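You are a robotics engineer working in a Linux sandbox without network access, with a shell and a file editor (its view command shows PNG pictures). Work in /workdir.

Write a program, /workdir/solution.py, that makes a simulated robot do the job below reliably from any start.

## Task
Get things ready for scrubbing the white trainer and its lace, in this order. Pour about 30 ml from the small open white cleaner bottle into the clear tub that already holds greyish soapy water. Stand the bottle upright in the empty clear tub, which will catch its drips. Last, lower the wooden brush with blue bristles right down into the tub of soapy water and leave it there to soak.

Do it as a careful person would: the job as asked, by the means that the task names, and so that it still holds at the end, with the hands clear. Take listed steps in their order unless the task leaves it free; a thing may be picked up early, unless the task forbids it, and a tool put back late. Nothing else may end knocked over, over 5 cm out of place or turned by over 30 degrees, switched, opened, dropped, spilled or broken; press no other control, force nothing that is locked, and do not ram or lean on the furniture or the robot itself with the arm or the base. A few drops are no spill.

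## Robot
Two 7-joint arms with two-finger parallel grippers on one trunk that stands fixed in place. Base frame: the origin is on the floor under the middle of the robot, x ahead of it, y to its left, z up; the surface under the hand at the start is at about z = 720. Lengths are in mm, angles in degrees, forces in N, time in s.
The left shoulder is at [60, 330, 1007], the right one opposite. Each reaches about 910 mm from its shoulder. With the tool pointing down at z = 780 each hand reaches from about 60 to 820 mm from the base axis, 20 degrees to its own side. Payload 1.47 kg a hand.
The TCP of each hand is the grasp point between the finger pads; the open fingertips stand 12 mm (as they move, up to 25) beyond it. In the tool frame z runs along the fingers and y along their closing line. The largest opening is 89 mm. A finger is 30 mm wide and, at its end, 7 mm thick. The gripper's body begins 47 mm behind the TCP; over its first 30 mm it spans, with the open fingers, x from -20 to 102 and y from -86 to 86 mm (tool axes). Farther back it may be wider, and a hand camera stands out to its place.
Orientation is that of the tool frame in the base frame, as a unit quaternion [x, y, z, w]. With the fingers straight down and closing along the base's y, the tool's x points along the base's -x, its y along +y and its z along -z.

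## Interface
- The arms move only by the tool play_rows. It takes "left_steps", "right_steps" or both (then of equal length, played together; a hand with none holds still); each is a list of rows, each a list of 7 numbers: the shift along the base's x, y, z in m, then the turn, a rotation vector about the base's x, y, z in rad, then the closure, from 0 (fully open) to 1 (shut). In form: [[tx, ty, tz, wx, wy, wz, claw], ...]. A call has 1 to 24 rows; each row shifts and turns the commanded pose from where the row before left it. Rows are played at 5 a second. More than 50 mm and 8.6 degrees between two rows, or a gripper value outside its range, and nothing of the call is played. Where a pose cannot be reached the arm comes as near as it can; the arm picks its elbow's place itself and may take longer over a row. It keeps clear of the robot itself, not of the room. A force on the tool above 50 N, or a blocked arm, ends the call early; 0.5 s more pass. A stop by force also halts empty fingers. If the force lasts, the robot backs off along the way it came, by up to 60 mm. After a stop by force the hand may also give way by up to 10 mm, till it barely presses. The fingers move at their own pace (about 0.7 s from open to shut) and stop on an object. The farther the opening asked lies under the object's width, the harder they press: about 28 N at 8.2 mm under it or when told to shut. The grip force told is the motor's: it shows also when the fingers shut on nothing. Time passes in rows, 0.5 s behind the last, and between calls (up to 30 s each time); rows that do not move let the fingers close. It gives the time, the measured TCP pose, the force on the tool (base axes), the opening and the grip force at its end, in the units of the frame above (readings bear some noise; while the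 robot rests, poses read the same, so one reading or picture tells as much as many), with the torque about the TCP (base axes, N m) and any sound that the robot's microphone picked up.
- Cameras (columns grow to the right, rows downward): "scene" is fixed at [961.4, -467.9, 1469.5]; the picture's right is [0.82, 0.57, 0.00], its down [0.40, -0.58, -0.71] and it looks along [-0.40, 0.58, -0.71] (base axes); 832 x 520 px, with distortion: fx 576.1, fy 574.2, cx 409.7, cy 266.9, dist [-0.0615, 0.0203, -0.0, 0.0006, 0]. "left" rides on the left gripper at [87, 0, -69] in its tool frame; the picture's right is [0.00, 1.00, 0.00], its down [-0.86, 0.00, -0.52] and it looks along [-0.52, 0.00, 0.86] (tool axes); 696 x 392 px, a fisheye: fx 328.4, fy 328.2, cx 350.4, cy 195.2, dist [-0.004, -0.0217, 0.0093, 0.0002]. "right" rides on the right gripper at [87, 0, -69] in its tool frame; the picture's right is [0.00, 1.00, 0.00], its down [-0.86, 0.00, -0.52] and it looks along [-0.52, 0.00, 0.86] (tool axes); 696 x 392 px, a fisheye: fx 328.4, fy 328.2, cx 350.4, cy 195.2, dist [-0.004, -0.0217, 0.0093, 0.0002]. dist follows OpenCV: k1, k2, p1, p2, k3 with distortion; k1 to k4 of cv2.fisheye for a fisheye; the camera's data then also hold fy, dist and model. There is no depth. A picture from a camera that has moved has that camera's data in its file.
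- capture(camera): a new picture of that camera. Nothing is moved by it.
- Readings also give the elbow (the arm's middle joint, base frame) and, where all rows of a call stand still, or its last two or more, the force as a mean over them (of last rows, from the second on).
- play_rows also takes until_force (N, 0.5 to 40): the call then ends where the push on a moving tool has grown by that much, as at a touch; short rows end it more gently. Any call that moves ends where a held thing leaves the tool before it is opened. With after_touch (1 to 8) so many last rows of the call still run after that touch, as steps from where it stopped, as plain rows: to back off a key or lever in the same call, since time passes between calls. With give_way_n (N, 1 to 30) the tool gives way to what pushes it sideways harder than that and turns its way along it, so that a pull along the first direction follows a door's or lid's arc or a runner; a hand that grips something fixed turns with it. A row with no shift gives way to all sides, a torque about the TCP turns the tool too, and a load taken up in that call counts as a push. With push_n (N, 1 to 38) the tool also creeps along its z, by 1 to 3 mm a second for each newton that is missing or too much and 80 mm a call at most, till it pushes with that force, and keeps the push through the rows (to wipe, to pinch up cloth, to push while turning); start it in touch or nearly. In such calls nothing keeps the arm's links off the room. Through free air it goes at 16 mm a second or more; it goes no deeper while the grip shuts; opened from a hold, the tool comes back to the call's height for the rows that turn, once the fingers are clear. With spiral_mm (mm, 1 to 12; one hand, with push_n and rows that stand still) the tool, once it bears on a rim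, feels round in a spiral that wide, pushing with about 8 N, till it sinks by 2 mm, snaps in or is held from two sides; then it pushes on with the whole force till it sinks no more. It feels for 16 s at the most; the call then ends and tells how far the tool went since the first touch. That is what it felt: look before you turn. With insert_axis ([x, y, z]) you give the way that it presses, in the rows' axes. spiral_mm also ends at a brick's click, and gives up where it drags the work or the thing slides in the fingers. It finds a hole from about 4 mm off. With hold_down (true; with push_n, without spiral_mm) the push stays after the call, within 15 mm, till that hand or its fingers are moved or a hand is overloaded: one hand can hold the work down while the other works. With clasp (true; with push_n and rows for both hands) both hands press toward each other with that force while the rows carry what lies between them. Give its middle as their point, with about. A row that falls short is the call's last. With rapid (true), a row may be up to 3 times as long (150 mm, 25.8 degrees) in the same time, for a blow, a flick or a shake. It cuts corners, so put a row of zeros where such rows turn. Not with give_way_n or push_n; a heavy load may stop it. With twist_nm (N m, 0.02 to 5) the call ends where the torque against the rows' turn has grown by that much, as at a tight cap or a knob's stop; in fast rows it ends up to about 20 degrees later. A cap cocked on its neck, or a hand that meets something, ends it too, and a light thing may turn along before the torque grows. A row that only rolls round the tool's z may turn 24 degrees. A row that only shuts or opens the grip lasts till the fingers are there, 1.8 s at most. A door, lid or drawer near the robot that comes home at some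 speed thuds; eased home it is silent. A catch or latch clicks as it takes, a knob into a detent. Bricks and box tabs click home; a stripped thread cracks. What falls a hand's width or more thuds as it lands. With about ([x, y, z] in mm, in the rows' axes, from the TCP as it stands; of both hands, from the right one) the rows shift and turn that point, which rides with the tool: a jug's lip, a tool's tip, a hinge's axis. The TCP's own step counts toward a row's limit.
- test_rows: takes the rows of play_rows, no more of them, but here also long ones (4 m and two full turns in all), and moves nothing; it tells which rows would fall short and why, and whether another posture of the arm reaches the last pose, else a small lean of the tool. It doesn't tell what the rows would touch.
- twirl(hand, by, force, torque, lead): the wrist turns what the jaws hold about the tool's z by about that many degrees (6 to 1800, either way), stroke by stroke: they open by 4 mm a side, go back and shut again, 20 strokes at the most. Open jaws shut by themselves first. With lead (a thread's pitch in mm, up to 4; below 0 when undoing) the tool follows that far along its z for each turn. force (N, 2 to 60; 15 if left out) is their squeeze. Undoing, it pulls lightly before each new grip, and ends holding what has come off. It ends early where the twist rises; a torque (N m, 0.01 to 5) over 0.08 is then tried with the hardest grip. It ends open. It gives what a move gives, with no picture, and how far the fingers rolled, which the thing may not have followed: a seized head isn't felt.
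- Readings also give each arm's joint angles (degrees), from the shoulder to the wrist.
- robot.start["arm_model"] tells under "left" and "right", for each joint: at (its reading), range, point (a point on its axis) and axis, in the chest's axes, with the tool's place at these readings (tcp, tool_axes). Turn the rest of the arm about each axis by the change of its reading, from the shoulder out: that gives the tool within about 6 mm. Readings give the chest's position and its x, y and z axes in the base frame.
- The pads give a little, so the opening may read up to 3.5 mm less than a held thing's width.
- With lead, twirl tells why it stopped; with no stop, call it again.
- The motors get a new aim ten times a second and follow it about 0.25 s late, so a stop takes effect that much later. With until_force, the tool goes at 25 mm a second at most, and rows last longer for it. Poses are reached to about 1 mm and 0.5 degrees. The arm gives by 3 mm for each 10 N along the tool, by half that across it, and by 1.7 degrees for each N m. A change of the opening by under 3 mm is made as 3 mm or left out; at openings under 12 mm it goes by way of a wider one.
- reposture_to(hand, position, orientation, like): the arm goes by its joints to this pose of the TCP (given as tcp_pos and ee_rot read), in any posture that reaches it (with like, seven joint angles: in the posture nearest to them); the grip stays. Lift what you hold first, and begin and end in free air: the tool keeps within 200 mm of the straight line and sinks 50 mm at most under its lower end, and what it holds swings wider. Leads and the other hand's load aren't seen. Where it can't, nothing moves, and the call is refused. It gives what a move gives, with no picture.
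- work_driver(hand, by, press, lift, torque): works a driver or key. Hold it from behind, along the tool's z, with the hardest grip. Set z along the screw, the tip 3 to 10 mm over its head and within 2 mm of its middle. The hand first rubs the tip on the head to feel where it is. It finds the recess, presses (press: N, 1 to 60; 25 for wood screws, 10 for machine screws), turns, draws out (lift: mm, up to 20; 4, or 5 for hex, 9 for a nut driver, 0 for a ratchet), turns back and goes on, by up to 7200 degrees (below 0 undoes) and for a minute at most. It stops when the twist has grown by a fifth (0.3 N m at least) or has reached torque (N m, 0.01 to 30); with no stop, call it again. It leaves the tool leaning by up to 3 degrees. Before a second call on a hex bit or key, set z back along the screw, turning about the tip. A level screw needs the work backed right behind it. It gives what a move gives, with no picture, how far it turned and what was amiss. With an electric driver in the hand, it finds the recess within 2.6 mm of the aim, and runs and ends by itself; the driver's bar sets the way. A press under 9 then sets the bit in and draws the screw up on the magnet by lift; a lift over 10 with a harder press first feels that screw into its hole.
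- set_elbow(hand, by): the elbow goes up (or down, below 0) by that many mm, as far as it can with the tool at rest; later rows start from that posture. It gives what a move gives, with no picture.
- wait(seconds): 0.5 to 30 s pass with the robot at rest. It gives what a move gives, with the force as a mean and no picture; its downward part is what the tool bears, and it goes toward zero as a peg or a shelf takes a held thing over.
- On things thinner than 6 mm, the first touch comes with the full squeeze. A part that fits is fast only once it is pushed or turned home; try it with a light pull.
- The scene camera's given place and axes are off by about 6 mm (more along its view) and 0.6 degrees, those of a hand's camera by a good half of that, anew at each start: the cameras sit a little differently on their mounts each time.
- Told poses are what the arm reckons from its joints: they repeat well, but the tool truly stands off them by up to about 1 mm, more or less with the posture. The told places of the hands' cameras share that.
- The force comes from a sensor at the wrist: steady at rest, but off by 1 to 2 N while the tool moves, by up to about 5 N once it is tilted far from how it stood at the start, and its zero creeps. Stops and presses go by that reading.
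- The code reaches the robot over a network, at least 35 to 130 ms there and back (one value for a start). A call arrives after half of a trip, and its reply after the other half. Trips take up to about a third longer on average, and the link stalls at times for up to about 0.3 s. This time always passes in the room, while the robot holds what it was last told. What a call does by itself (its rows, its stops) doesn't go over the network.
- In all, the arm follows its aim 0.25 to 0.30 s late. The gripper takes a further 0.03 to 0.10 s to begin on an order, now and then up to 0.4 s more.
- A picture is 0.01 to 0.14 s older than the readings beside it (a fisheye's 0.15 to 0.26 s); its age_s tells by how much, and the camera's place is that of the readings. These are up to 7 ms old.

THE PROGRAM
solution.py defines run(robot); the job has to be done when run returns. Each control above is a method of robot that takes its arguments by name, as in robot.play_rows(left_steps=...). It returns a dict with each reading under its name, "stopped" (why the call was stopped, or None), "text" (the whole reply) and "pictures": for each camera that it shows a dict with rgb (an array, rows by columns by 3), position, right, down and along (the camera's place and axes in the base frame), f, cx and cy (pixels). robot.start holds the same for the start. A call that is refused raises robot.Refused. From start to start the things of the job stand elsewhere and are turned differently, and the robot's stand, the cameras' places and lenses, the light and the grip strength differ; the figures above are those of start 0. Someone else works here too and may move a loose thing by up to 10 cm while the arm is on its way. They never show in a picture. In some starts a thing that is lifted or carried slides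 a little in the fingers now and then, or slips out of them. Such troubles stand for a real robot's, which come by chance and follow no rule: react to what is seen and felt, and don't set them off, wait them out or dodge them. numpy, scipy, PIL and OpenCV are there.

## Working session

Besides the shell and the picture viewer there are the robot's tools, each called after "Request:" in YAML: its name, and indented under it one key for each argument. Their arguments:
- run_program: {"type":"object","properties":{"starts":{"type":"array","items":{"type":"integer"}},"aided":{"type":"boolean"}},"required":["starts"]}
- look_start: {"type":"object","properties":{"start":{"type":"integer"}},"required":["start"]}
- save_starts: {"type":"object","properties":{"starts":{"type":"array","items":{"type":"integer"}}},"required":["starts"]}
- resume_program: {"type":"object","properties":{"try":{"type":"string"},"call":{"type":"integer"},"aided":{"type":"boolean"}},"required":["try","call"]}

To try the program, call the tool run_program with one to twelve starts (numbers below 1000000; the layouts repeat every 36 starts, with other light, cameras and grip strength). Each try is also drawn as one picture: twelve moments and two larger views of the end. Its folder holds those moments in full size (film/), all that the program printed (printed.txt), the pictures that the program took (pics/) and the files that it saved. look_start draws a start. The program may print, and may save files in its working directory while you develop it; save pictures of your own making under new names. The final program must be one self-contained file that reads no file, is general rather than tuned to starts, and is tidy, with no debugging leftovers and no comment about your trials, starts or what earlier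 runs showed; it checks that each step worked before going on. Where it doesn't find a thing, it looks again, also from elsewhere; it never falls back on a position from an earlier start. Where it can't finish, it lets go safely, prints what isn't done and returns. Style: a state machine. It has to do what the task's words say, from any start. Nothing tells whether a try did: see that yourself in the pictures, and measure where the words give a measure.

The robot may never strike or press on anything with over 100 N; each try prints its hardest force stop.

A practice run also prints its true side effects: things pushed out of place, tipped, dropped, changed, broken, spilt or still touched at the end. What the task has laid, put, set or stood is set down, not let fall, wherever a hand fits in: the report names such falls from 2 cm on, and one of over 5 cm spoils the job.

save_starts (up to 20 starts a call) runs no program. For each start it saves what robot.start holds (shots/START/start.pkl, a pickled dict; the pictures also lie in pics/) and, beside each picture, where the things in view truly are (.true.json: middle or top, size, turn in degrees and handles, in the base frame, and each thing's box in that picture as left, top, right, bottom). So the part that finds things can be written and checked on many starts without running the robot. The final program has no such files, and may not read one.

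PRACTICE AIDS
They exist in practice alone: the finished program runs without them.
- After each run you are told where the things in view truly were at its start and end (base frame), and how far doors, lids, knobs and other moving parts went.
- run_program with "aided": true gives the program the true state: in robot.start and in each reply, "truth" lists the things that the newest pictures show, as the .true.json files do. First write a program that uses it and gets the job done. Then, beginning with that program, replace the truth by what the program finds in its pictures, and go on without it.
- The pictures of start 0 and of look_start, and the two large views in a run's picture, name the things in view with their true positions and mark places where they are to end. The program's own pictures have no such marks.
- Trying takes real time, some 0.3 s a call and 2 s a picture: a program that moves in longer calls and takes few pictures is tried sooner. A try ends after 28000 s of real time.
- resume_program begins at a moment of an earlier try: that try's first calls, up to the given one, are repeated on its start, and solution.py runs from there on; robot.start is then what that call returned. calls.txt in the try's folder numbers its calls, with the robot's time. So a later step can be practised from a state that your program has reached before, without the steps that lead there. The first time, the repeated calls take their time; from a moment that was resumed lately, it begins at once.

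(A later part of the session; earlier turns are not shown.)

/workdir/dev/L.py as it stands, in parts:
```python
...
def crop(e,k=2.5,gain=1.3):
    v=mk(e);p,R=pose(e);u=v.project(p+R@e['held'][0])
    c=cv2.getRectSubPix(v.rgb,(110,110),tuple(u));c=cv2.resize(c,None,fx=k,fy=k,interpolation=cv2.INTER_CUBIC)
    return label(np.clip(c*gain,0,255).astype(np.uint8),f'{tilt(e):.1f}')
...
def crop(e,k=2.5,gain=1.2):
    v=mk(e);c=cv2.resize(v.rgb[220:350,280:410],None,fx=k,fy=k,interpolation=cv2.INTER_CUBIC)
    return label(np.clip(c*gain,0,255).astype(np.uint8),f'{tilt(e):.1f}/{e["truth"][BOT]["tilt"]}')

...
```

Request:
run_program:
  starts: [1047,1048,1049,1050,1051,1052,1053,1054,1055,1056,1057,1058]

```text
start 1047: the program ran to its end; ended at 168 s after 107 calls; force stops 0; side effects: none; picture: runs/032_start1047/film.png
truly, at the start (base frame, mm): white cleaner bottle middle [735.0, -82.0, 777.0], turned -34.0 degrees; right plastic tub middle [630.0, -40.0, 751.0], turned 0.0 degrees; left plastic tub middle [796.0, -204.0, 751.0], turned -88.0 degrees; blue scrubbing brush middle [843.0, 97.0, 737.0], turned -164.0 degrees
truly, at the end (base frame, mm): white cleaner bottle middle [800.0, -203.0, 781.0], turned -43.0 degrees; right plastic tub middle [630.0, -41.0, 751.0], turned -1.0 degrees; left plastic tub middle [796.0, -204.0, 751.0], turned -88.0 degrees; blue scrubbing brush middle [637.0, -42.0, 741.0], turned 95.0 degrees; white shoelace middle [605.0, 379.0, 735.0]; unlaced white trainer middle [730.0, 436.0, 773.0], turned -138.0 degrees; black suede brush middle [680.0, 209.0, 730.0], turned -20.0 degrees; sponge middle [780.0, -380.0, 736.0]
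truly, parts that move: spray bottle trigger turns from 0 (shut) to 20 (open) degrees: -0 at the start, -0 to -0 on the way, -0 at the end; small spray bottle trigger turns from 0 (shut) to 20 (open) degrees: -0 at the start, -0 to -0 on the way, -0 at the end
Done: about 31 ml poured, the bottle stands in the empty tub, the brush soaks.

start 1048: the program ran to its end; ended at 171 s after 106 calls; force stops 0; side effects: none; picture: runs/032_start1048/film.png
truly, at the start (base frame, mm): white cleaner bottle middle [810.0, 221.0, 777.0], turned 153.0 degrees; right plastic tub middle [580.0, 60.0, 751.0], turned 0.0 degrees; left plastic tub middle [650.0, -110.0, 751.0], turned -90.0 degrees; blue scrubbing brush middle [725.0, 166.0, 737.0], turned 64.0 degrees; purple toothbrush middle [574.0, 211.0, 728.0], turned 40.0 degrees; black suede brush middle [630.0, 309.0, 730.0], turned -20.0 degrees; sponge middle [730.0, -280.0, 736.0]; white shoelace middle [555.0, 479.0, 735.0]
truly, at the end (base frame, mm): white cleaner bottle middle [651.0, -108.0, 781.0], turned 124.0 degrees; right plastic tub middle [580.0, 60.0, 751.0], turned 0.0 degrees; left plastic tub middle [650.0, -110.0, 751.0], turned -90.0 degrees; blue scrubbing brush middle [579.0, 56.0, 741.0], turned -91.0 degrees; white shoelace middle [555.0, 479.0, 735.0]; black suede brush middle [630.0, 309.0, 730.0], turned -20.0 degrees; purple toothbrush middle [574.0, 211.0, 728.0], turned 40.0 degrees; unlaced white trainer middle [680.0, 536.0, 773.0], turned -138.0 degrees; red cloth middle [739.0, 404.0, 733.0], its own corners [[571.0, 409.0, 743.0], [752.0, 394.0, 725.0], [831.0, 487.0, 723.0], [788.0, 413.0, 773.0]], 45% lying open; sponge middle [730.0, -280.0, 736.0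]
truly, parts that move: spray bottle trigger turns from 0 (shut) to 20 (open) degrees: -0 at the start, -0 to -0 on the way, -0 at the end
Done: about 31 ml poured, the bottle stands in the empty tub, the brush soaks.

start 1049: the program ran to its end; ended at 242 s after 154 calls; force stops 0; side effects: none; picture: runs/032_start1049/film.png
truly, at the start (base frame, mm): white cleaner bottle middle [760.0, -147.0, 777.0], turned -129.0 degrees; right plastic tub middle [568.0, -6.0, 751.0], turned -111.0 degrees; left plastic tub middle [600.0, -185.0, 751.0], turned 97.0 degrees; blue scrubbing brush middle [809.0, 141.0, 737.0], turned -47.0 degrees; purple toothbrush middle [574.0, 161.0, 728.0], turned 40.0 degrees; black suede brush middle [630.0, 259.0, 730.0], turned -20.0 degrees; white shoelace middle [555.0, 429.0, 735.0]
truly, at the end (base frame, mm): white cleaner bottle middle [600.0, -182.0, 781.0], turned -129.0 degrees; right plastic tub middle [568.0, -4.0, 751.0], turned -111.0 degrees; left plastic tub middle [600.0, -185.0, 751.0], turned 97.0 degrees; blue scrubbing brush middle [569.0, 2.0, 741.0], turned -21.0 degrees; white shoelace middle [555.0, 429.0, 735.0]; unlaced white trainer middle [680.0, 486.0, 773.0], turned -138.0 degrees; black suede brush middle [630.0, 259.0, 730.0], turned -20.0 degrees; sponge middle [730.0, -330.0, 736.0]; purple toothbrush middle [574.0, 161.0, 728.0], turned 40.0 degrees; red cloth middle [739.0, 354.0, 733.0], its own corners [[571.0, 359.0, 743.0], [752.0, 344.0, 725.0], [831.0, 437.0, 723.0], [788.0, 363.0, 773.0]], 45% lying open
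truly, parts that move: spray bottle trigger turns from 0 (shut) to 20 (open) degrees: -0 at the start, -0 to -0 on the way, -0 at the end
take_bottle: the bottle has slid too far down
Done: about 30 ml poured, the bottle stands in the empty tub, the brush soaks.

start 1050: the program ran to its end; ended at 177 s after 108 calls; force stops 0; side effects: none; picture: runs/032_start1050/film.png
truly, at the start (base frame, mm): white cleaner bottle middle [716.0, 108.0, 777.0], turned -63.0 degrees; right plastic tub middle [625.0, 5.0, 751.0], turned -94.0 degrees; left plastic tub middle [650.0, -160.0, 751.0], turned -90.0 degrees; blue scrubbing brush middle [808.0, 148.0, 737.0], turned -81.0 degrees; purple toothbrush middle [574.0, 161.0, 728.0], turned 40.0 degrees; black suede brush middle [630.0, 259.0, 730.0], turned -20.0 degrees; white shoelace middle [555.0, 429.0, 735.0]
truly, at the end (base frame, mm): white cleaner bottle middle [647.0, -161.0, 781.0], turned -80.0 degrees; right plastic tub middle [625.0, 5.0, 751.0], turned -94.0 degrees; left plastic tub middle [650.0, -160.0, 751.0], turned -90.0 degrees; blue scrubbing brush middle [621.0, 3.0, 741.0], turned -5.0 degrees; white shoelace middle [555.0, 429.0, 735.0]; unlaced white trainer middle [680.0, 486.0, 773.0], turned -138.0 degrees; black suede brush middle [630.0, 259.0, 730.0], turned -20.0 degrees; sponge middle [730.0, -330.0, 736.0]; purple toothbrush middle [574.0, 161.0, 728.0], turned 40.0 degrees; red cloth middle [739.0, 354.0, 733.0], its own corners [[571.0, 359.0, 743.0], [752.0, 344.0, 725.0], [831.0, 437.0, 723.0], [788.0, 363.0, 773.0]], 45% lying open
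truly, parts that move: spray bottle trigger turns from 0 (shut) to 20 (open) degrees: -0 at the start, -0 to -0 on the way, -0 at the end
Done: about 30 ml poured, the bottle stands in the empty tub, the brush soaks.

start 1051: the program ran to its end; ended at 166 s after 106 calls; force stops 0; side effects: none; picture: runs/032_start1051/film.png
truly, at the start (base frame, mm): white cleaner bottle middle [862.0, 237.0, 777.0], turned -7.0 degrees; right plastic tub middle [598.0, 48.0, 751.0], turned -115.0 degrees; left plastic tub middle [650.0, -110.0, 751.0], turned -90.0 degrees; blue scrubbing brush middle [794.0, 172.0, 737.0], turned -178.0 degrees; purple toothbrush middle [574.0, 211.0, 728.0], turned 40.0 degrees; black suede brush middle [630.0, 309.0, 730.0], turned -20.0 degrees; white shoelace middle [555.0, 479.0, 735.0]; red cloth middle [739.0, 404.0, 733.0], its own corners [[571.0, 409.0, 743.0], [752.0, 394.0, 725.0], [831.0, 487.0, 723.0], [788.0, 413.0, 773.0]], 45% lying open; sponge middle [730.0, -280.0, 736.0]; unlaced white trainer middle [680.0, 536.0, 773.0], turned -138.0 degrees
truly, at the end (base frame, mm): white cleaner bottle middle [652.0, -110.0, 781.0], turned -35.0 degrees; right plastic tub middle [598.0, 48.0, 751.0], turned -115.0 degrees; left plastic tub middle [650.0, -110.0, 751.0], turned -90.0 degrees; blue scrubbing brush middle [600.0, 51.0, 741.0], turned 155.0 degrees; white shoelace middle [555.0, 479.0, 735.0]; black suede brush middle [630.0, 309.0, 730.0], turned -20.0 degrees; purple toothbrush middle [574.0, 211.0, 728.0], turned 40.0 degrees; unlaced white trainer middle [680.0, 536.0, 773.0], turned -138.0 degrees; red cloth middle [739.0, 404.0, 733.0], its own corners [[571.0, 409.0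, 743.0], [752.0, 394.0, 725.0], [831.0, 487.0, 723.0], [788.0, 413.0, 773.0]], 45% lying open; sponge middle [730.0, -280.0, 736.0]
truly, parts that move: spray bottle trigger turns from 0 (shut) to 20 (open) degrees: -0 at the start, -0 to -0 on the way, -0 at the end
Done: about 31 ml poured, the bottle stands in the empty tub, the brush soaks.

start 1052: the program ran to its end; ended at 186 s after 119 calls; force stops 0; side effects: none; picture: runs/032_start1052/film.png
truly, at the start (base frame, mm): white cleaner bottle middle [862.0, -108.0, 777.0], turned -10.0 degrees; right plastic tub middle [602.0, 47.0, 751.0], turned -115.0 degrees; left plastic tub middle [700.0, -110.0, 751.0], turned -90.0 degrees; blue scrubbing brush middle [812.0, 194.0, 737.0], turned 55.0 degrees; purple toothbrush middle [624.0, 211.0, 728.0], turned 40.0 degrees; black suede brush middle [680.0, 309.0, 730.0], turned -20.0 degrees
truly, at the end (base frame, mm): white cleaner bottle middle [700.0, -111.0, 781.0], turned -6.0 degrees; right plastic tub middle [602.0, 47.0, 751.0], turned -115.0 degrees; left plastic tub middle [700.0, -110.0, 751.0], turned -90.0 degrees; blue scrubbing brush middle [600.0, 48.0, 741.0], turned -24.0 degrees; white shoelace middle [605.0, 479.0, 735.0]; black suede brush middle [680.0, 309.0, 730.0], turned -20.0 degrees; purple toothbrush middle [624.0, 211.0, 728.0], turned 40.0 degrees; unlaced white trainer middle [730.0, 536.0, 773.0], turned -138.0 degrees; red cloth middle [789.0, 404.0, 733.0], its own corners [[621.0, 409.0, 743.0], [802.0, 394.0, 725.0], [881.0, 487.0, 723.0], [838.0, 413.0, 773.0]], 45% lying open
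truly, parts that move: spray bottle trigger turns from 0 (shut) to 20 (open) degrees: -0 at the start, -0 to -0 on the way, -0 at the end; small spray bottle trigger turns from 0 (shut) to 20 (open) degrees: -0 at the start, -0 to -0 on the way, -0 at the end
Done: about 30 ml poured, the bottle stands in the empty tub, the brush soaks.

start 1053: the program ran to its end; ended at 163 s after 106 calls; force stops 0; side effects: none; picture: runs/032_start1053/film.png
truly, at the start (base frame, mm): white cleaner bottle middle [914.0, 247.0, 777.0], turned -131.0 degrees; right plastic tub middle [529.0, 5.0, 751.0], turned 87.0 degrees; left plastic tub middle [598.0, -172.0, 751.0], turned -70.0 degrees; blue scrubbing brush middle [787.0, 160.0, 737.0], turned -172.0 degrees; purple toothbrush middle [574.0, 162.0, 728.0], turned 40.0 degrees; black suede brush middle [630.0, 259.0, 730.0], turned -20.0 degrees; white shoelace middle [555.0, 430.0, 735.0]
truly, at the end (base frame, mm): white cleaner bottle middle [602.0, -170.0, 781.0], turned 179.0 degrees; right plastic tub middle [529.0, 5.0, 751.0], turned 87.0 degrees; left plastic tub middle [598.0, -172.0, 751.0], turned -70.0 degrees; blue scrubbing brush middle [528.0, 4.0, 741.0], turned 178.0 degrees; white shoelace middle [555.0, 430.0, 735.0]; unlaced white trainer middle [680.0, 486.0, 773.0], turned -138.0 degrees; black suede brush middle [630.0, 259.0, 730.0], turned -20.0 degrees; sponge middle [730.0, -330.0, 736.0]; purple toothbrush middle [574.0, 162.0, 728.0], turned 40.0 degrees; red cloth middle [739.0, 354.0, 733.0], its own corners [[571.0, 359.0, 743.0], [752.0, 344.0, 725.0], [830.0, 437.0, 723.0], [788.0, 363.0, 773.0]], 45% lying open
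truly, parts that move: spray bottle trigger turns from 0 (shut) to 20 (open) degrees: -0 at the start, -0 to -0 on the way, -0 at the end
Done: about 32 ml poured, the bottle stands in the empty tub, the brush soaks.

start 1054: the program ran to its end; ended at 176 s after 108 calls; force stops 0; side effects: none; picture: runs/032_start1054/film.png
truly, at the start (base frame, mm): white cleaner bottle middle [709.0, 5.0, 777.0], turned 65.0 degrees; right plastic tub middle [526.0, 71.0, 751.0], turned -89.0 degrees; left plastic tub middle [696.0, -123.0, 751.0], turned -113.0 degrees; blue scrubbing brush middle [795.0, 208.0, 737.0], turned 5.0 degrees; sponge middle [730.0, -280.0, 736.0]; purple toothbrush middle [574.0, 211.0, 728.0], turned 40.0 degrees
truly, at the end (base frame, mm): white cleaner bottle middle [690.0, -123.0, 781.0], turned 54.0 degrees; right plastic tub middle [526.0, 71.0, 751.0], turned -89.0 degrees; left plastic tub middle [696.0, -123.0, 751.0], turned -113.0 degrees; blue scrubbing brush middle [528.0, 72.0, 741.0], turned 1.0 degrees; white shoelace middle [555.0, 479.0, 735.0]; black suede brush middle [630.0, 309.0, 730.0], turned -20.0 degrees; purple toothbrush middle [574.0, 211.0, 728.0], turned 40.0 degrees; unlaced white trainer middle [680.0, 536.0, 773.0], turned -138.0 degrees; red cloth middle [739.0, 404.0, 733.0], its own corners [[571.0, 409.0, 743.0], [752.0, 394.0, 725.0], [831.0, 487.0, 723.0], [788.0, 413.0, 773.0]], 45% lying open; sponge middle [730.0, -280.0, 736.0]
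truly, parts that move: spray bottle trigger turns from 0 (shut) to 20 (open) degrees: -0 at the start, -0 to -0 on the way, -0 at the end
Done: about 30 ml poured, the bottle stands in the empty tub, the brush soaks.

start 1055: the program ran to its end; ended at 167 s after 106 calls; force stops 0; side effects: none; picture: runs/032_start1055/film.png
truly, at the start (base frame, mm): white cleaner bottle middle [889.0, 84.0, 777.0], turned -9.0 degrees; right plastic tub middle [607.0, 13.0, 751.0], turned -87.0 degrees; left plastic tub middle [650.0, -160.0, 751.0], turned -90.0 degrees; blue scrubbing brush middle [742.0, 131.0, 737.0], turned 75.0 degrees; purple toothbrush middle [574.0, 161.0, 728.0], turned 40.0 degrees; black suede brush middle [630.0, 259.0, 730.0], turned -20.0 degrees; white shoelace middle [555.0, 429.0, 735.0]; red cloth middle [739.0, 354.0, 733.0], its own corners [[571.0, 359.0, 743.0], [752.0, 344.0, 725.0], [831.0, 437.0, 723.0], [788.0, 363.0, 773.0]], 45% lying open
truly, at the end (base frame, mm): white cleaner bottle middle [649.0, -156.0, 781.0], turned -32.0 degrees; right plastic tub middle [607.0, 13.0, 751.0], turned -87.0 degrees; left plastic tub middle [650.0, -160.0, 751.0], turned -90.0 degrees; blue scrubbing brush middle [605.0, 13.0, 741.0], turned 3.0 degrees; white shoelace middle [555.0, 429.0, 735.0]; unlaced white trainer middle [680.0, 486.0, 773.0], turned -138.0 degrees; black suede brush middle [630.0, 259.0, 730.0], turned -20.0 degrees; sponge middle [730.0, -330.0, 736.0]; purple toothbrush middle [574.0, 161.0, 728.0], turned 40.0 degrees; red cloth middle [739.0, 354.0, 733.0], its own corners [[571.0, 359.0, 743.0], [752.0, 344.0, 725.0], [831.0, 437.0, 723.0], [788.0, 363.0, 773.0]], 45%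 lying open
truly, parts that move: spray bottle trigger turns from 0 (shut) to 20 (open) degrees: -0 at the start, -0 to -0 on the way, -0 at the end
Done: about 31 ml poured, the bottle stands in the empty tub, the brush soaks.

start 1056: the program ran to its end; ended at 181 s after 122 calls; force stops 0; side effects: none; picture: runs/032_start1056/film.png
truly, at the start (base frame, mm): white cleaner bottle middle [904.0, 66.0, 777.0], turned -5.0 degrees; right plastic tub middle [613.0, -12.0, 751.0], turned -76.0 degrees; left plastic tub middle [659.0, -190.0, 751.0], turned -104.0 degrees; blue scrubbing brush middle [808.0, 166.0, 737.0], turned 113.0 degrees; purple toothbrush middle [574.0, 161.0, 728.0], turned 40.0 degrees; black suede brush middle [630.0, 259.0, 730.0], turned -20.0 degrees; white shoelace middle [555.0, 429.0, 735.0]
truly, at the end (base frame, mm): white cleaner bottle middle [660.0, -184.0, 781.0], turned -41.0 degrees; right plastic tub middle [613.0, -12.0, 751.0], turned -76.0 degrees; left plastic tub middle [659.0, -190.0, 751.0], turned -104.0 degrees; blue scrubbing brush middle [616.0, -9.0, 741.0], turned -166.0 degrees; white shoelace middle [555.0, 429.0, 735.0]; unlaced white trainer middle [680.0, 486.0, 773.0], turned -138.0 degrees; black suede brush middle [630.0, 259.0, 730.0], turned -20.0 degrees; sponge middle [730.0, -330.0, 736.0]; purple toothbrush middle [574.0, 161.0, 728.0], turned 40.0 degrees; red cloth middle [739.0, 354.0, 733.0], its own corners [[571.0, 359.0, 743.0], [752.0, 344.0, 725.0], [831.0, 437.0, 723.0], [788.0, 363.0, 773.0]], 45% lying open
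truly, parts that move: spray bottle trigger turns from 0 (shut) to 20 (open) degrees: -0 at the start, -0 to -0 on the way, -0 at the end
Done: about 30 ml poured, the bottle stands in the empty tub, the brush soaks.

start 1057: the program ran to its end; ended at 172 s after 107 calls; force stops 0; side effects: none; picture: runs/032_start1057/film.png
truly, at the start (base frame, mm): white cleaner bottle middle [850.0, -29.0, 777.0], turned 179.0 degrees; right plastic tub middle [580.0, 10.0, 751.0], turned 0.0 degrees; left plastic tub middle [618.0, -171.0, 751.0], turned -88.0 degrees; blue scrubbing brush middle [832.0, 134.0, 737.0], turned -150.0 degrees; purple toothbrush middle [574.0, 161.0, 728.0], turned 40.0 degrees; black suede brush middle [630.0, 259.0, 730.0], turned -20.0 degrees; white shoelace middle [555.0, 429.0, 735.0]
truly, at the end (base frame, mm): white cleaner bottle middle [618.0, -171.0, 781.0], turned 175.0 degrees; right plastic tub middle [582.0, 10.0, 751.0], turned -1.0 degrees; left plastic tub middle [618.0, -171.0, 751.0], turned -88.0 degrees; blue scrubbing brush middle [588.0, 17.0, 741.0], turned 89.0 degrees; white shoelace middle [555.0, 429.0, 735.0]; unlaced white trainer middle [680.0, 486.0, 773.0], turned -138.0 degrees; black suede brush middle [630.0, 259.0, 730.0], turned -20.0 degrees; sponge middle [730.0, -330.0, 736.0]; purple toothbrush middle [574.0, 161.0, 728.0], turned 40.0 degrees; red cloth middle [739.0, 354.0, 733.0], its own corners [[571.0, 359.0, 743.0], [752.0, 344.0, 725.0], [831.0, 437.0, 723.0], [788.0, 363.0, 773.0]], 45% lying open
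truly, parts that move: spray bottle trigger turns from 0 (shut) to 20 (open) degrees: -0 at the start, -0 to -0 on the way, -0 at the end
Done: about 30 ml poured, the bottle stands in the empty tub, the brush soaks.

start 1058: the program ran to its end; ended at 169 s after 106 calls; force stops 0; side effects: none; picture: runs/032_start1058/film.png
truly, at the start (base frame, mm): white cleaner bottle middle [870.0, 183.0, 777.0], turned -116.0 degrees; right plastic tub middle [580.0, 60.0, 751.0], turned 0.0 degrees; left plastic tub middle [650.0, -110.0, 751.0], turned -90.0 degrees; blue scrubbing brush middle [747.0, 144.0, 737.0], turned 81.0 degrees; purple toothbrush middle [574.0, 212.0, 728.0], turned 40.0 degrees; black suede brush middle [630.0, 309.0, 730.0], turned -20.0 degrees; white shoelace middle [555.0, 480.0, 735.0]
truly, at the end (base frame, mm): white cleaner bottle middle [647.0, -104.0, 781.0], turned -143.0 degrees; right plastic tub middle [580.0, 60.0, 751.0], turned 0.0 degrees; left plastic tub middle [650.0, -110.0, 751.0], turned -90.0 degrees; blue scrubbing brush middle [581.0, 65.0, 741.0], turned 89.0 degrees; white shoelace middle [555.0, 480.0, 735.0]; black suede brush middle [630.0, 309.0, 730.0], turned -20.0 degrees; purple toothbrush middle [574.0, 212.0, 728.0], turned 40.0 degrees; unlaced white trainer middle [680.0, 536.0, 773.0], turned -138.0 degrees; red cloth middle [739.0, 404.0, 733.0], its own corners [[571.0, 409.0, 743.0], [752.0, 394.0, 725.0], [830.0, 487.0, 723.0], [788.0, 413.0, 773.0]], 45% lying open; sponge middle [730.0, -280.0, 736.0]
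truly, parts that move: spray bottle trigger turns from 0 (shut) to 20 (open) degrees: -0 at the start, -0 to -0 on the way, -0 at the end
Done: about 31 ml poured, the bottle stands in the empty tub, the brush soaks.
```

```bash
cd /workdir; cp solution.py dev/solution_v5.py; cd dev; timeout 570 python t_pa.py '032*'
```

```text
032_start1047 ['31'] [2008, 2016, 2023, 2027, 2067, 2077, 2105]
032_start1048 ['31'] [1896, 1915, 1936, 1946, 1960, 1972]
032_start1049 ['30'] [1400, 1841, 1925, 1959, 1979, 1993, 2006]
032_start1050 ['30'] [1897, 1937, 1964, 1968, 1973, 1983, 1991, 2032, 2040]
032_start1051 ['31'] [1460, 1479]
032_start1052 ['30'] [2073, 2077, 2085, 2086, 2088, 2093, 2114, 2119]
032_start1053 ['32'] [1959, 1976, 1984, 1991, 2007, 2008]
032_start1054 ['30'] [1789, 1801, 1816, 1834, 1840, 1847]
032_start1055 ['31'] [2056, 2080, 2089, 2090, 2100]
032_start1056 ['30'] [1873, 1890, 1918, 1925, 1942, 1979, 2019]
032_start1057 ['30'] [2173, 2191, 2200, 2213, 2233]
032_start1058 ['31'] [1681, 1805, 1864, 1865, 1924, 1949, 1984, 1993]
```

View /workdir/runs/032_start1049/film.png

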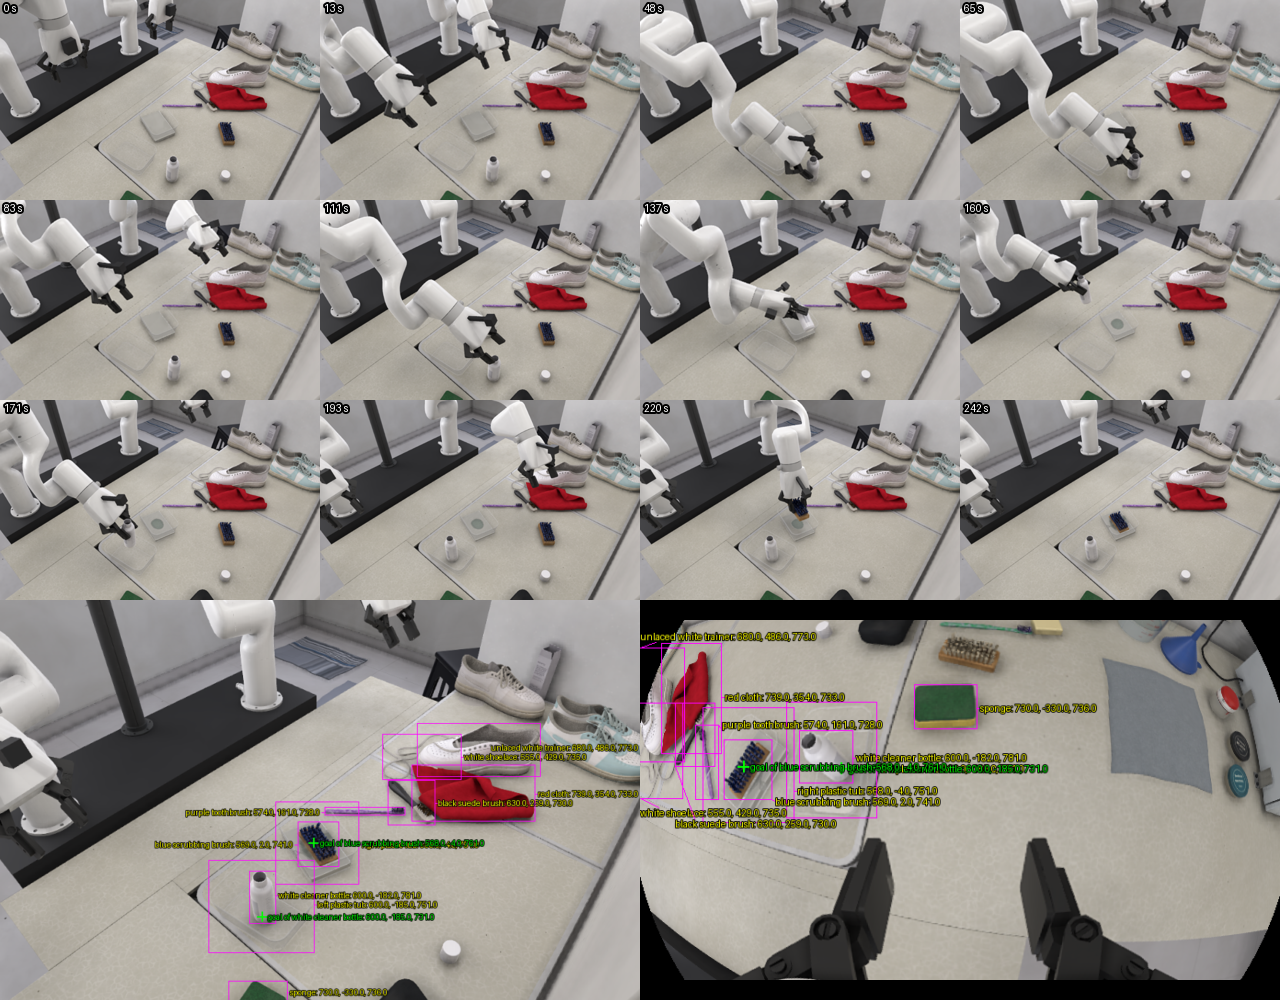

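View /workdir/view/a.png

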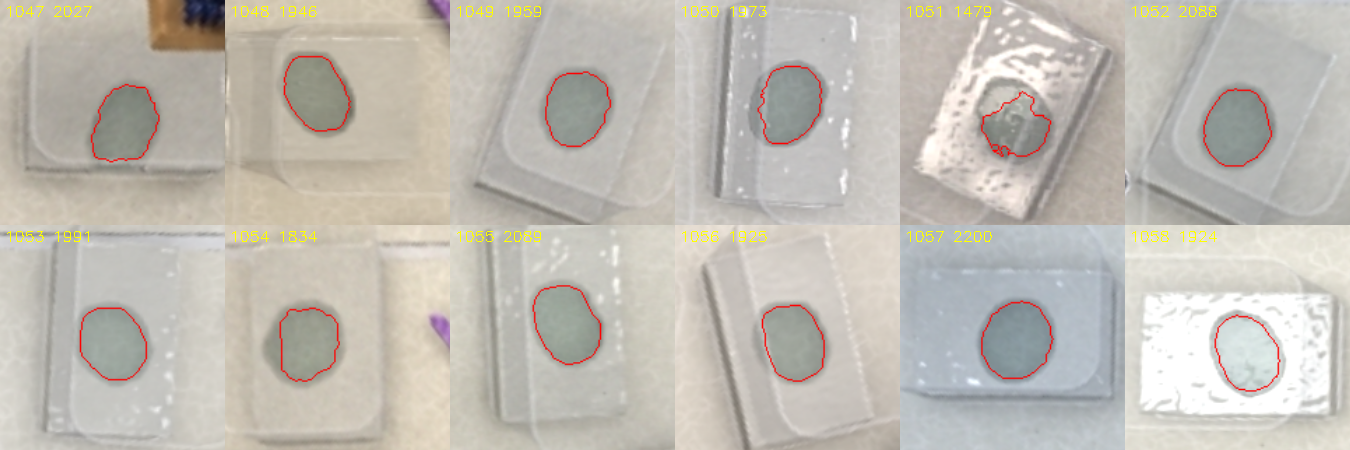

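Request:
run_program:
  starts: [1059,1060,1061,1062,1063,1064,1065,1066,1069,1070,1076,1081]

```text
start 1059: the program ran to its end; ended at 165 s after 106 calls; force stops 0; side effects: none; picture: runs/033_start1059/film.png
truly, at the start (base frame, mm): white cleaner bottle middle [924.0, 141.0, 777.0], turned -74.0 degrees; right plastic tub middle [625.0, 114.0, 751.0], turned 77.0 degrees; left plastic tub middle [650.0, -60.0, 751.0], turned -90.0 degrees; blue scrubbing brush middle [824.0, 250.0, 737.0], turned -89.0 degrees
truly, at the end (base frame, mm): white cleaner bottle middle [652.0, -53.0, 781.0], turned -97.0 degrees; right plastic tub middle [625.0, 114.0, 751.0], turned 77.0 degrees; left plastic tub middle [650.0, -60.0, 751.0], turned -90.0 degrees; blue scrubbing brush middle [620.0, 119.0, 741.0], turned -12.0 degrees; white shoelace middle [555.0, 529.0, 735.0]; purple toothbrush middle [574.0, 261.0, 728.0], turned 40.0 degrees; black suede brush middle [630.0, 359.0, 730.0], turned -20.0 degrees; red cloth middle [740.0, 454.0, 733.0], its own corners [[571.0, 459.0, 743.0], [752.0, 444.0, 725.0], [831.0, 537.0, 723.0], [788.0, 463.0, 773.0]], 45% lying open; unlaced white trainer middle [680.0, 586.0, 773.0], turned -138.0 degrees; sponge middle [730.0, -230.0, 736.0]
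truly, parts that move: spray bottle trigger turns from 0 (shut) to 20 (open) degrees: -0 at the start, -0 to -0 on the way, -0 at the end
Done: about 30 ml poured, the bottle stands in the empty tub, the brush soaks.

start 1060: the program ran to its end; ended at 200 s after 130 calls; force stops 0; side effects: none; picture: runs/033_start1060/film.png
truly, at the start (base frame, mm): white cleaner bottle middle [759.0, -49.0, 777.0], turned 45.0 degrees; right plastic tub middle [594.0, 15.0, 751.0], turned 95.0 degrees; left plastic tub middle [700.0, -160.0, 751.0], turned -90.0 degrees; blue scrubbing brush middle [866.0, 137.0, 737.0], turned 106.0 degrees
truly, at the end (base frame, mm): white cleaner bottle middle [693.0, -157.0, 781.0], turned 56.0 degrees; right plastic tub middle [594.0, 15.0, 751.0], turned 95.0 degrees; left plastic tub middle [700.0, -160.0, 751.0], turned -90.0 degrees; blue scrubbing brush middle [593.0, 15.0, 741.0], turned -175.0 degrees; white shoelace middle [605.0, 429.0, 735.0]; unlaced white trainer middle [730.0, 486.0, 773.0], turned -138.0 degrees; black suede brush middle [680.0, 259.0, 730.0], turned -20.0 degrees; purple toothbrush middle [624.0, 161.0, 728.0], turned 40.0 degrees; sponge middle [780.0, -330.0, 736.0]; red cloth middle [789.0, 354.0, 733.0], its own corners [[621.0, 359.0, 743.0], [802.0, 344.0, 725.0], [881.0, 437.0, 723.0], [838.0, 363.0, 773.0]], 45% lying open
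truly, parts that move: spray bottle trigger turns from 0 (shut) to 20 (open) degrees: -0 at the start, -0 to -0 on the way, -0 at the end
Done: about 30 ml poured, the bottle stands in the empty tub, the brush soaks.

start 1061: the program ran to its end; ended at 242 s after 158 calls; force stops 0; side effects: none; picture: runs/033_start1061/film.png
truly, at the start (base frame, mm): white cleaner bottle middle [776.0, -107.0, 777.0], turned 130.0 degrees; right plastic tub middle [580.0, 10.0, 751.0], turned 0.0 degrees; left plastic tub middle [650.0, -160.0, 751.0], turned -90.0 degrees; blue scrubbing brush middle [699.0, 166.0, 737.0], turned -97.0 degrees; purple toothbrush middle [574.0, 161.0, 728.0], turned 40.0 degrees; black suede brush middle [630.0, 259.0, 730.0], turned -20.0 degrees
truly, at the end (base frame, mm): white cleaner bottle middle [649.0, -159.0, 781.0], turned 128.0 degrees; right plastic tub middle [580.0, 10.0, 751.0], turned 0.0 degrees; left plastic tub middle [650.0, -160.0, 751.0], turned -90.0 degrees; blue scrubbing brush middle [579.0, 13.0, 741.0], turned -90.0 degrees; white shoelace middle [555.0, 429.0, 735.0]; unlaced white trainer middle [680.0, 486.0, 773.0], turned -138.0 degrees; black suede brush middle [630.0, 259.0, 730.0], turned -20.0 degrees; sponge middle [730.0, -330.0, 736.0]; purple toothbrush middle [574.0, 161.0, 728.0], turned 40.0 degrees; red cloth middle [739.0, 354.0, 733.0], its own corners [[571.0, 359.0, 743.0], [752.0, 344.0, 725.0], [831.0, 437.0, 723.0], [788.0, 363.0, 773.0]], 45% lying open
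truly, parts that move: spray bottle trigger turns from 0 (shut) to 20 (open) degrees: -0 at the start, -0 to -0 on the way, -0 at the end
take_bottle: the held thing has slipped
Done: about 30 ml poured, the bottle stands in the empty tub, the brush soaks.

start 1062: the program ran to its end; ended at 170 s after 106 calls; force stops 0; side effects: none; picture: runs/033_start1062/film.png
truly, at the start (base frame, mm): white cleaner bottle middle [917.0, 123.0, 777.0], turned 135.0 degrees; right plastic tub middle [580.0, 10.0, 751.0], turned 0.0 degrees; left plastic tub middle [630.0, -178.0, 751.0], turned -80.0 degrees; blue scrubbing brush middle [744.0, 107.0, 737.0], turned -158.0 degrees; purple toothbrush middle [574.0, 161.0, 728.0], turned 40.0 degrees; black suede brush middle [630.0, 259.0, 730.0], turned -20.0 degrees; white shoelace middle [555.0, 429.0, 735.0]; sponge middle [730.0, -330.0, 736.0]
truly, at the end (base frame, mm): white cleaner bottle middle [633.0, -173.0, 781.0], turned 104.0 degrees; right plastic tub middle [580.0, 10.0, 751.0], turned 0.0 degrees; left plastic tub middle [630.0, -178.0, 751.0], turned -80.0 degrees; blue scrubbing brush middle [584.0, 14.0, 741.0], turned 90.0 degrees; white shoelace middle [555.0, 429.0, 735.0]; unlaced white trainer middle [680.0, 486.0, 773.0], turned -138.0 degrees; black suede brush middle [630.0, 259.0, 730.0], turned -20.0 degrees; sponge middle [730.0, -330.0, 736.0]; purple toothbrush middle [574.0, 161.0, 728.0], turned 40.0 degrees; red cloth middle [739.0, 354.0, 733.0], its own corners [[571.0, 359.0, 743.0], [752.0, 344.0, 725.0], [831.0, 437.0, 723.0], [788.0, 363.0, 773.0]], 45% lying open
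truly, parts that move: spray bottle trigger turns from 0 (shut) to 20 (open) degrees: -0 at the start, -0 to -0 on the way, -0 at the end
Done: about 31 ml poured, the bottle stands in the empty tub, the brush soaks.

start 1063: the program ran to its end; ended at 166 s after 106 calls; force stops 0; side effects: none; picture: runs/033_start1063/film.png
truly, at the start (base frame, mm): white cleaner bottle middle [903.0, 88.0, 777.0], turned 53.0 degrees; right plastic tub middle [580.0, 10.0, 751.0], turned 0.0 degrees; left plastic tub middle [650.0, -160.0, 751.0], turned -90.0 degrees; blue scrubbing brush middle [787.0, 185.0, 737.0], turned -40.0 degrees; purple toothbrush middle [574.0, 161.0, 728.0], turned 40.0 degrees
truly, at the end (base frame, mm): white cleaner bottle middle [651.0, -162.0, 781.0], turned 31.0 degrees; right plastic tub middle [580.0, 10.0, 751.0], turned 0.0 degrees; left plastic tub middle [650.0, -160.0, 751.0], turned -90.0 degrees; blue scrubbing brush middle [580.0, 10.0, 741.0], turned -91.0 degrees; white shoelace middle [555.0, 429.0, 735.0]; unlaced white trainer middle [680.0, 486.0, 773.0], turned -138.0 degrees; black suede brush middle [630.0, 259.0, 730.0], turned -20.0 degrees; sponge middle [730.0, -330.0, 736.0]; purple toothbrush middle [574.0, 161.0, 728.0], turned 40.0 degrees; red cloth middle [739.0, 354.0, 733.0], its own corners [[571.0, 359.0, 743.0], [752.0, 344.0, 725.0], [831.0, 437.0, 723.0], [788.0, 363.0, 773.0]], 45% lying open
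truly, parts that move: spray bottle trigger turns from 0 (shut) to 20 (open) degrees: -0 at the start, -0 to -0 on the way, -0 at the end
Done: about 31 ml poured, the bottle stands in the empty tub, the brush soaks.

start 1064: the program ran to its end; ended at 181 s after 119 calls; force stops 0; side effects: none; picture: runs/033_start1064/film.png
truly, at the start (base frame, mm): white cleaner bottle middle [805.0, -235.0, 777.0], turned -66.0 degrees; right plastic tub middle [582.0, -54.0, 751.0], turned 75.0 degrees; left plastic tub middle [650.0, -210.0, 751.0], turned -90.0 degrees; blue scrubbing brush middle [772.0, 51.0, 737.0], turned -8.0 degrees; purple toothbrush middle [574.0, 111.0, 728.0], turned 40.0 degrees; black suede brush middle [630.0, 209.0, 730.0], turned -20.0 degrees; white shoelace middle [555.0, 379.0, 735.0]
truly, at the end (base frame, mm): white cleaner bottle middle [655.0, -207.0, 781.0], turned -60.0 degrees; right plastic tub middle [582.0, -53.0, 751.0], turned 75.0 degrees; left plastic tub middle [650.0, -210.0, 751.0], turned -90.0 degrees; blue scrubbing brush middle [579.0, -49.0, 741.0], turned -14.0 degrees; white shoelace middle [555.0, 379.0, 735.0]; unlaced white trainer middle [680.0, 436.0, 773.0], turned -138.0 degrees; sponge middle [730.0, -380.0, 736.0]; black suede brush middle [630.0, 209.0, 730.0], turned -20.0 degrees; red cloth middle [739.0, 304.0, 733.0], its own corners [[571.0, 309.0, 743.0], [752.0, 294.0, 725.0], [830.0, 387.0, 723.0], [788.0, 313.0, 773.0]], 45% lying open; purple toothbrush middle [574.0, 111.0, 728.0], turned 40.0 degrees
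truly, parts that move: spray bottle trigger turns from 0 (shut) to 20 (open) degrees: -0 at the start, -0 to -0 on the way, -0 at the end; small spray bottle trigger turns from 0 (shut) to 20 (open) degrees: -0 at the start, -0 to -0 on the way, -0 at the end
Done: about 31 ml poured, the bottle stands in the empty tub, the brush soaks.

start 1065: the program ran to its end; ended at 206 s after 127 calls; force stops 0; side effects: none; picture: runs/033_start1065/film.png
truly, at the start (base frame, mm): white cleaner bottle middle [758.0, -9.0, 777.0], turned -81.0 degrees; right plastic tub middle [617.0, 0.0, 751.0], turned 1.0 degrees; left plastic tub middle [650.0, -160.0, 751.0], turned -90.0 degrees; blue scrubbing brush middle [771.0, 91.0, 737.0], turned -170.0 degrees; purple toothbrush middle [574.0, 161.0, 728.0], turned 40.0 degrees; black suede brush middle [630.0, 259.0, 730.0], turned -20.0 degrees; white shoelace middle [555.0, 429.0, 735.0]
truly, at the end (base frame, mm): white cleaner bottle middle [647.0, -161.0, 781.0], turned -92.0 degrees; right plastic tub middle [617.0, 0.0, 751.0], turned 1.0 degrees; left plastic tub middle [650.0, -160.0, 751.0], turned -90.0 degrees; blue scrubbing brush middle [621.0, 2.0, 741.0], turned 92.0 degrees; white shoelace middle [555.0, 429.0, 735.0]; unlaced white trainer middle [680.0, 486.0, 773.0], turned -138.0 degrees; black suede brush middle [630.0, 259.0, 730.0], turned -20.0 degrees; sponge middle [730.0, -330.0, 736.0]; purple toothbrush middle [574.0, 161.0, 728.0], turned 40.0 degrees; red cloth middle [739.0, 354.0, 733.0], its own corners [[571.0, 359.0, 743.0], [752.0, 344.0, 725.0], [831.0, 437.0, 723.0], [788.0, 363.0, 773.0]], 45% lying open
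truly, parts that move: spray bottle trigger turns from 0 (shut) to 20 (open) degrees: -0 at the start, -0 to -0 on the way, -0 at the end
Done: about 32 ml poured, the bottle stands in the empty tub, the brush soaks.

start 1066: the program ran to its end; ended at 288 s after 179 calls; force stops 0; side effects: none; picture: runs/033_start1066/film.png
truly, at the start (base frame, mm): white cleaner bottle middle [807.0, -87.0, 777.0], turned -172.0 degrees; right plastic tub middle [630.0, 10.0, 751.0], turned 0.0 degrees; left plastic tub middle [662.0, -169.0, 751.0], turned 87.0 degrees; blue scrubbing brush middle [839.0, 153.0, 737.0], turned 111.0 degrees; purple toothbrush middle [624.0, 161.0, 728.0], turned 40.0 degrees
truly, at the end (base frame, mm): white cleaner bottle middle [664.0, -168.0, 781.0], turned -167.0 degrees; right plastic tub middle [630.0, 10.0, 751.0], turned 0.0 degrees; left plastic tub middle [662.0, -169.0, 751.0], turned 87.0 degrees; blue scrubbing brush middle [632.0, 15.0, 741.0], turned 90.0 degrees; white shoelace middle [605.0, 429.0, 735.0]; unlaced white trainer middle [730.0, 486.0, 773.0], turned -138.0 degrees; black suede brush middle [680.0, 259.0, 730.0], turned -20.0 degrees; purple toothbrush middle [624.0, 161.0, 728.0], turned 40.0 degrees; sponge middle [780.0, -330.0, 736.0]; red cloth middle [789.0, 354.0, 733.0], its own corners [[621.0, 359.0, 743.0], [802.0, 344.0, 725.0], [881.0, 437.0, 723.0], [838.0, 363.0, 773.0]], 45% lying open
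truly, parts that move: spray bottle trigger turns from 0 (shut) to 20 (open) degrees: -0 at the start, -0 to -0 on the way, -0 at the end
take_brush: the hand met something beside the brush
take_brush: the held thing has slipped
Done: about 31 ml poured, the bottle stands in the empty tub, the brush soaks.

start 1069: the program ran to its end; ended at 164 s after 106 calls; force stops 0; side effects: none; picture: runs/033_start1069/film.png
truly, at the start (base frame, mm): white cleaner bottle middle [907.0, 178.0, 777.0], turned 87.0 degrees; right plastic tub middle [580.0, 10.0, 751.0], turned 0.0 degrees; left plastic tub middle [706.0, -175.0, 751.0], turned -6.0 degrees; blue scrubbing brush middle [810.0, 153.0, 737.0], turned 86.0 degrees; purple toothbrush middle [574.0, 161.0, 728.0], turned 40.0 degrees
truly, at the end (base frame, mm): white cleaner bottle middle [700.0, -174.0, 781.0], turned 61.0 degrees; right plastic tub middle [580.0, 10.0, 751.0], turned 0.0 degrees; left plastic tub middle [706.0, -175.0, 751.0], turned -6.0 degrees; blue scrubbing brush middle [584.0, 10.0, 741.0], turned 87.0 degrees; white shoelace middle [555.0, 429.0, 735.0]; unlaced white trainer middle [680.0, 486.0, 773.0], turned -138.0 degrees; black suede brush middle [630.0, 259.0, 730.0], turned -20.0 degrees; sponge middle [730.0, -330.0, 736.0]; purple toothbrush middle [574.0, 161.0, 728.0], turned 40.0 degrees; red cloth middle [739.0, 354.0, 733.0], its own corners [[571.0, 359.0, 743.0], [752.0, 344.0, 725.0], [831.0, 437.0, 723.0], [788.0, 363.0, 773.0]], 45% lying open
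truly, parts that move: spray bottle trigger turns from 0 (shut) to 20 (open) degrees: -0 at the start, -0 to -0 on the way, -0 at the end
Done: about 31 ml poured, the bottle stands in the empty tub, the brush soaks.

start 1070: the program ran to its end; ended at 280 s after 182 calls; force stops 0; side effects: none; picture: runs/033_start1070/film.png
truly, at the start (base frame, mm): white cleaner bottle middle [856.0, 130.0, 777.0], turned -16.0 degrees; right plastic tub middle [630.0, -40.0, 751.0], turned 0.0 degrees; left plastic tub middle [687.0, -228.0, 751.0], turned 109.0 degrees; blue scrubbing brush middle [775.0, 97.0, 737.0], turned 98.0 degrees; purple toothbrush middle [624.0, 111.0, 728.0], turned 40.0 degrees; white shoelace middle [605.0, 379.0, 735.0]; black suede brush middle [680.0, 209.0, 730.0], turned -20.0 degrees
truly, at the end (base frame, mm): white cleaner bottle middle [684.0, -228.0, 781.0], turned -42.0 degrees; right plastic tub middle [630.0, -40.0, 751.0], turned 0.0 degrees; left plastic tub middle [687.0, -228.0, 751.0], turned 109.0 degrees; blue scrubbing brush middle [631.0, -38.0, 741.0], turned 89.0 degrees; white shoelace middle [605.0, 379.0, 735.0]; unlaced white trainer middle [730.0, 436.0, 773.0], turned -138.0 degrees; black suede brush middle [680.0, 209.0, 730.0], turned -20.0 degrees; sponge middle [780.0, -380.0, 736.0]
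pour: the bottle has slid too far down
Done: about 30 ml poured, the bottle stands in the empty tub, the brush soaks.

start 1076: the program ran to its end; ended at 809 s after 441 calls; force stops 0; side effects: cleaner bottle tipped; picture: runs/033_start1076/film.png
truly, at the start (base frame, mm): white cleaner bottle middle [927.0, -175.0, 777.0], turned 63.0 degrees; right plastic tub middle [526.0, -233.0, 751.0], turned -89.0 degrees; left plastic tub middle [612.0, -367.0, 751.0], turned 86.0 degrees; blue scrubbing brush middle [733.0, -65.0, 737.0], turned -18.0 degrees; purple toothbrush middle [574.0, -38.0, 728.0], turned 40.0 degrees; white shoelace middle [555.0, 230.0, 735.0]
truly, at the end (base frame, mm): white cleaner bottle middle [630.0, -391.0, 743.0], turned 77.0 degrees; right plastic tub middle [526.0, -233.0, 751.0], turned -89.0 degrees; left plastic tub middle [621.0, -369.0, 751.0], turned 87.0 degrees; blue scrubbing brush middle [733.0, -65.0, 737.0], turned -18.0 degrees; lace loop middle [590.0, 617.0, 813.0]; white shoelace middle [555.0, 230.0, 735.0]; lace end middle [607.0, 643.0, 814.0]; unlaced white trainer middle [680.0, 286.0, 773.0], turned -138.0 degrees; laced white trainer middle [584.0, 640.0, 777.0], turned -2.0 degrees; sponge middle [730.0, -530.0, 736.0]
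truly, parts that move: spray bottle trigger turns from 0 (shut) to 20 (open) degrees: -0 at the start, -0 to -0 on the way, -0 at the end
stand_bottle: the bottle is not seen standing
survey: the bottle is not seen standing
survey: the bottle is not seen standing
survey: the bottle is not seen standing
survey: the bottle is not seen standing
survey: the bottle is not seen standing
survey: the bottle is not seen standing
survey: the bottle is not seen standing
survey: the bottle is not seen standing
survey: the bottle is not seen standing
survey: the bottle is not seen standing
survey: the bottle is not seen standing
survey: the bottle is not seen standing
survey: the bottle is not seen standing
survey: the bottle is not seen standing
survey: the bottle is not seen standing
survey: the bottle is not seen standing
survey: the bottle is not seen standing
survey: the bottle is not seen standing
survey: the bottle is not seen standing
Not done: standing the bottle in the empty tub; putting the brush in the soapy water

start 1081: the program ran to its end; ended at 201 s after 131 calls; force stops 0; side effects: none; picture: runs/033_start1081/film.png
truly, at the start (base frame, mm): white cleaner bottle middle [769.0, 53.0, 777.0], turned -140.0 degrees; right plastic tub middle [615.0, 2.0, 751.0], turned -94.0 degrees; left plastic tub middle [700.0, -160.0, 751.0], turned -90.0 degrees; blue scrubbing brush middle [872.0, 136.0, 737.0], turned -37.0 degrees
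truly, at the end (base frame, mm): white cleaner bottle middle [696.0, -159.0, 781.0], turned -153.0 degrees; right plastic tub middle [615.0, 4.0, 751.0], turned -94.0 degrees; left plastic tub middle [700.0, -160.0, 751.0], turned -90.0 degrees; blue scrubbing brush middle [616.0, 7.0, 741.0], turned -4.0 degrees; white shoelace middle [605.0, 429.0, 735.0]; unlaced white trainer middle [730.0, 486.0, 773.0], turned -138.0 degrees; black suede brush middle [680.0, 259.0, 730.0], turned -20.0 degrees; purple toothbrush middle [624.0, 161.0, 728.0], turned 40.0 degrees; sponge middle [780.0, -330.0, 736.0]; red cloth middle [789.0, 354.0, 733.0], its own corners [[621.0, 359.0, 743.0], [802.0, 344.0, 725.0], [881.0, 437.0, 723.0], [838.0, 363.0, 773.0]], 45% lying open
truly, parts that move: spray bottle trigger turns from 0 (shut) to 20 (open) degrees: -0 at the start, -0 to -0 on the way, -0 at the end
Done: about 30 ml poured, the bottle stands in the empty tub, the brush soaks.
```

```bash
cd /workdir; python -c "
from PIL import Image,ImageDraw
import glob,os
fs=sorted(glob.glob('runs/033_start1076/pics/*.png'));ns=[os.path.basename(f)[:-4] for f in fs];print(ns[10:40])
i=[k for k,n in enumerate(ns) if 'left' in n and k>12][0]
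fs=fs[i-8:i]
W=Image.new('RGB',(1392,1100))
for k,f in enumerate([f for f in fs]):
    im=Image.open(f); im=im.resize((464,275));ImageDraw.Draw(im).text((3,3),os.path.basename(f),fill='yellow');W.paste(im,((k%3)*464,(k//3)*275))
W.crop((0,0,1392,825)).save('view/a.png')"; sed -n 50,76p runs/033_start1076/calls.txt | tr '\n' ';'
```

```text
['024_right', '025_scene', '028_right', '029_scene', '034_right', '035_scene', '038_right', '042_right', '046_right', '047_scene', '052_right', '053_scene', '058_right', '059_scene', '064_right', '065_scene', '070_right', '071_scene', '074_right', '075_scene', '080_right', '081_scene', '091_right', '092_scene', '095_right', '096_scene', '099_right', '100_scene', '107_right', '108_scene']
50 72.8 s capture;51 72.8 s capture;52 75.0 s play_rows;53 79.3 s play_rows;54 80.3 s wait;55 80.3 s capture;56 80.5 s capture;57 85.0 s play_rows;58 86.2 s play_rows;59 87.2 s wait;60 87.3 s capture;61 87.4 s capture;62 89.2 s play_rows;63 90.3 s wait;64 90.3 s capture;65 90.4 s capture;66 93.2 s play_rows;67 97.4 s play_rows;68 98.4 s wait;69 98.5 s capture;70 98.6 s capture;71 104.1 s play_rows;72 110.6 s wait;73 116.0 s play_rows;74 116.9 s play_rows;75 117.9 s play_rows;76 119.1 s wait;
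```

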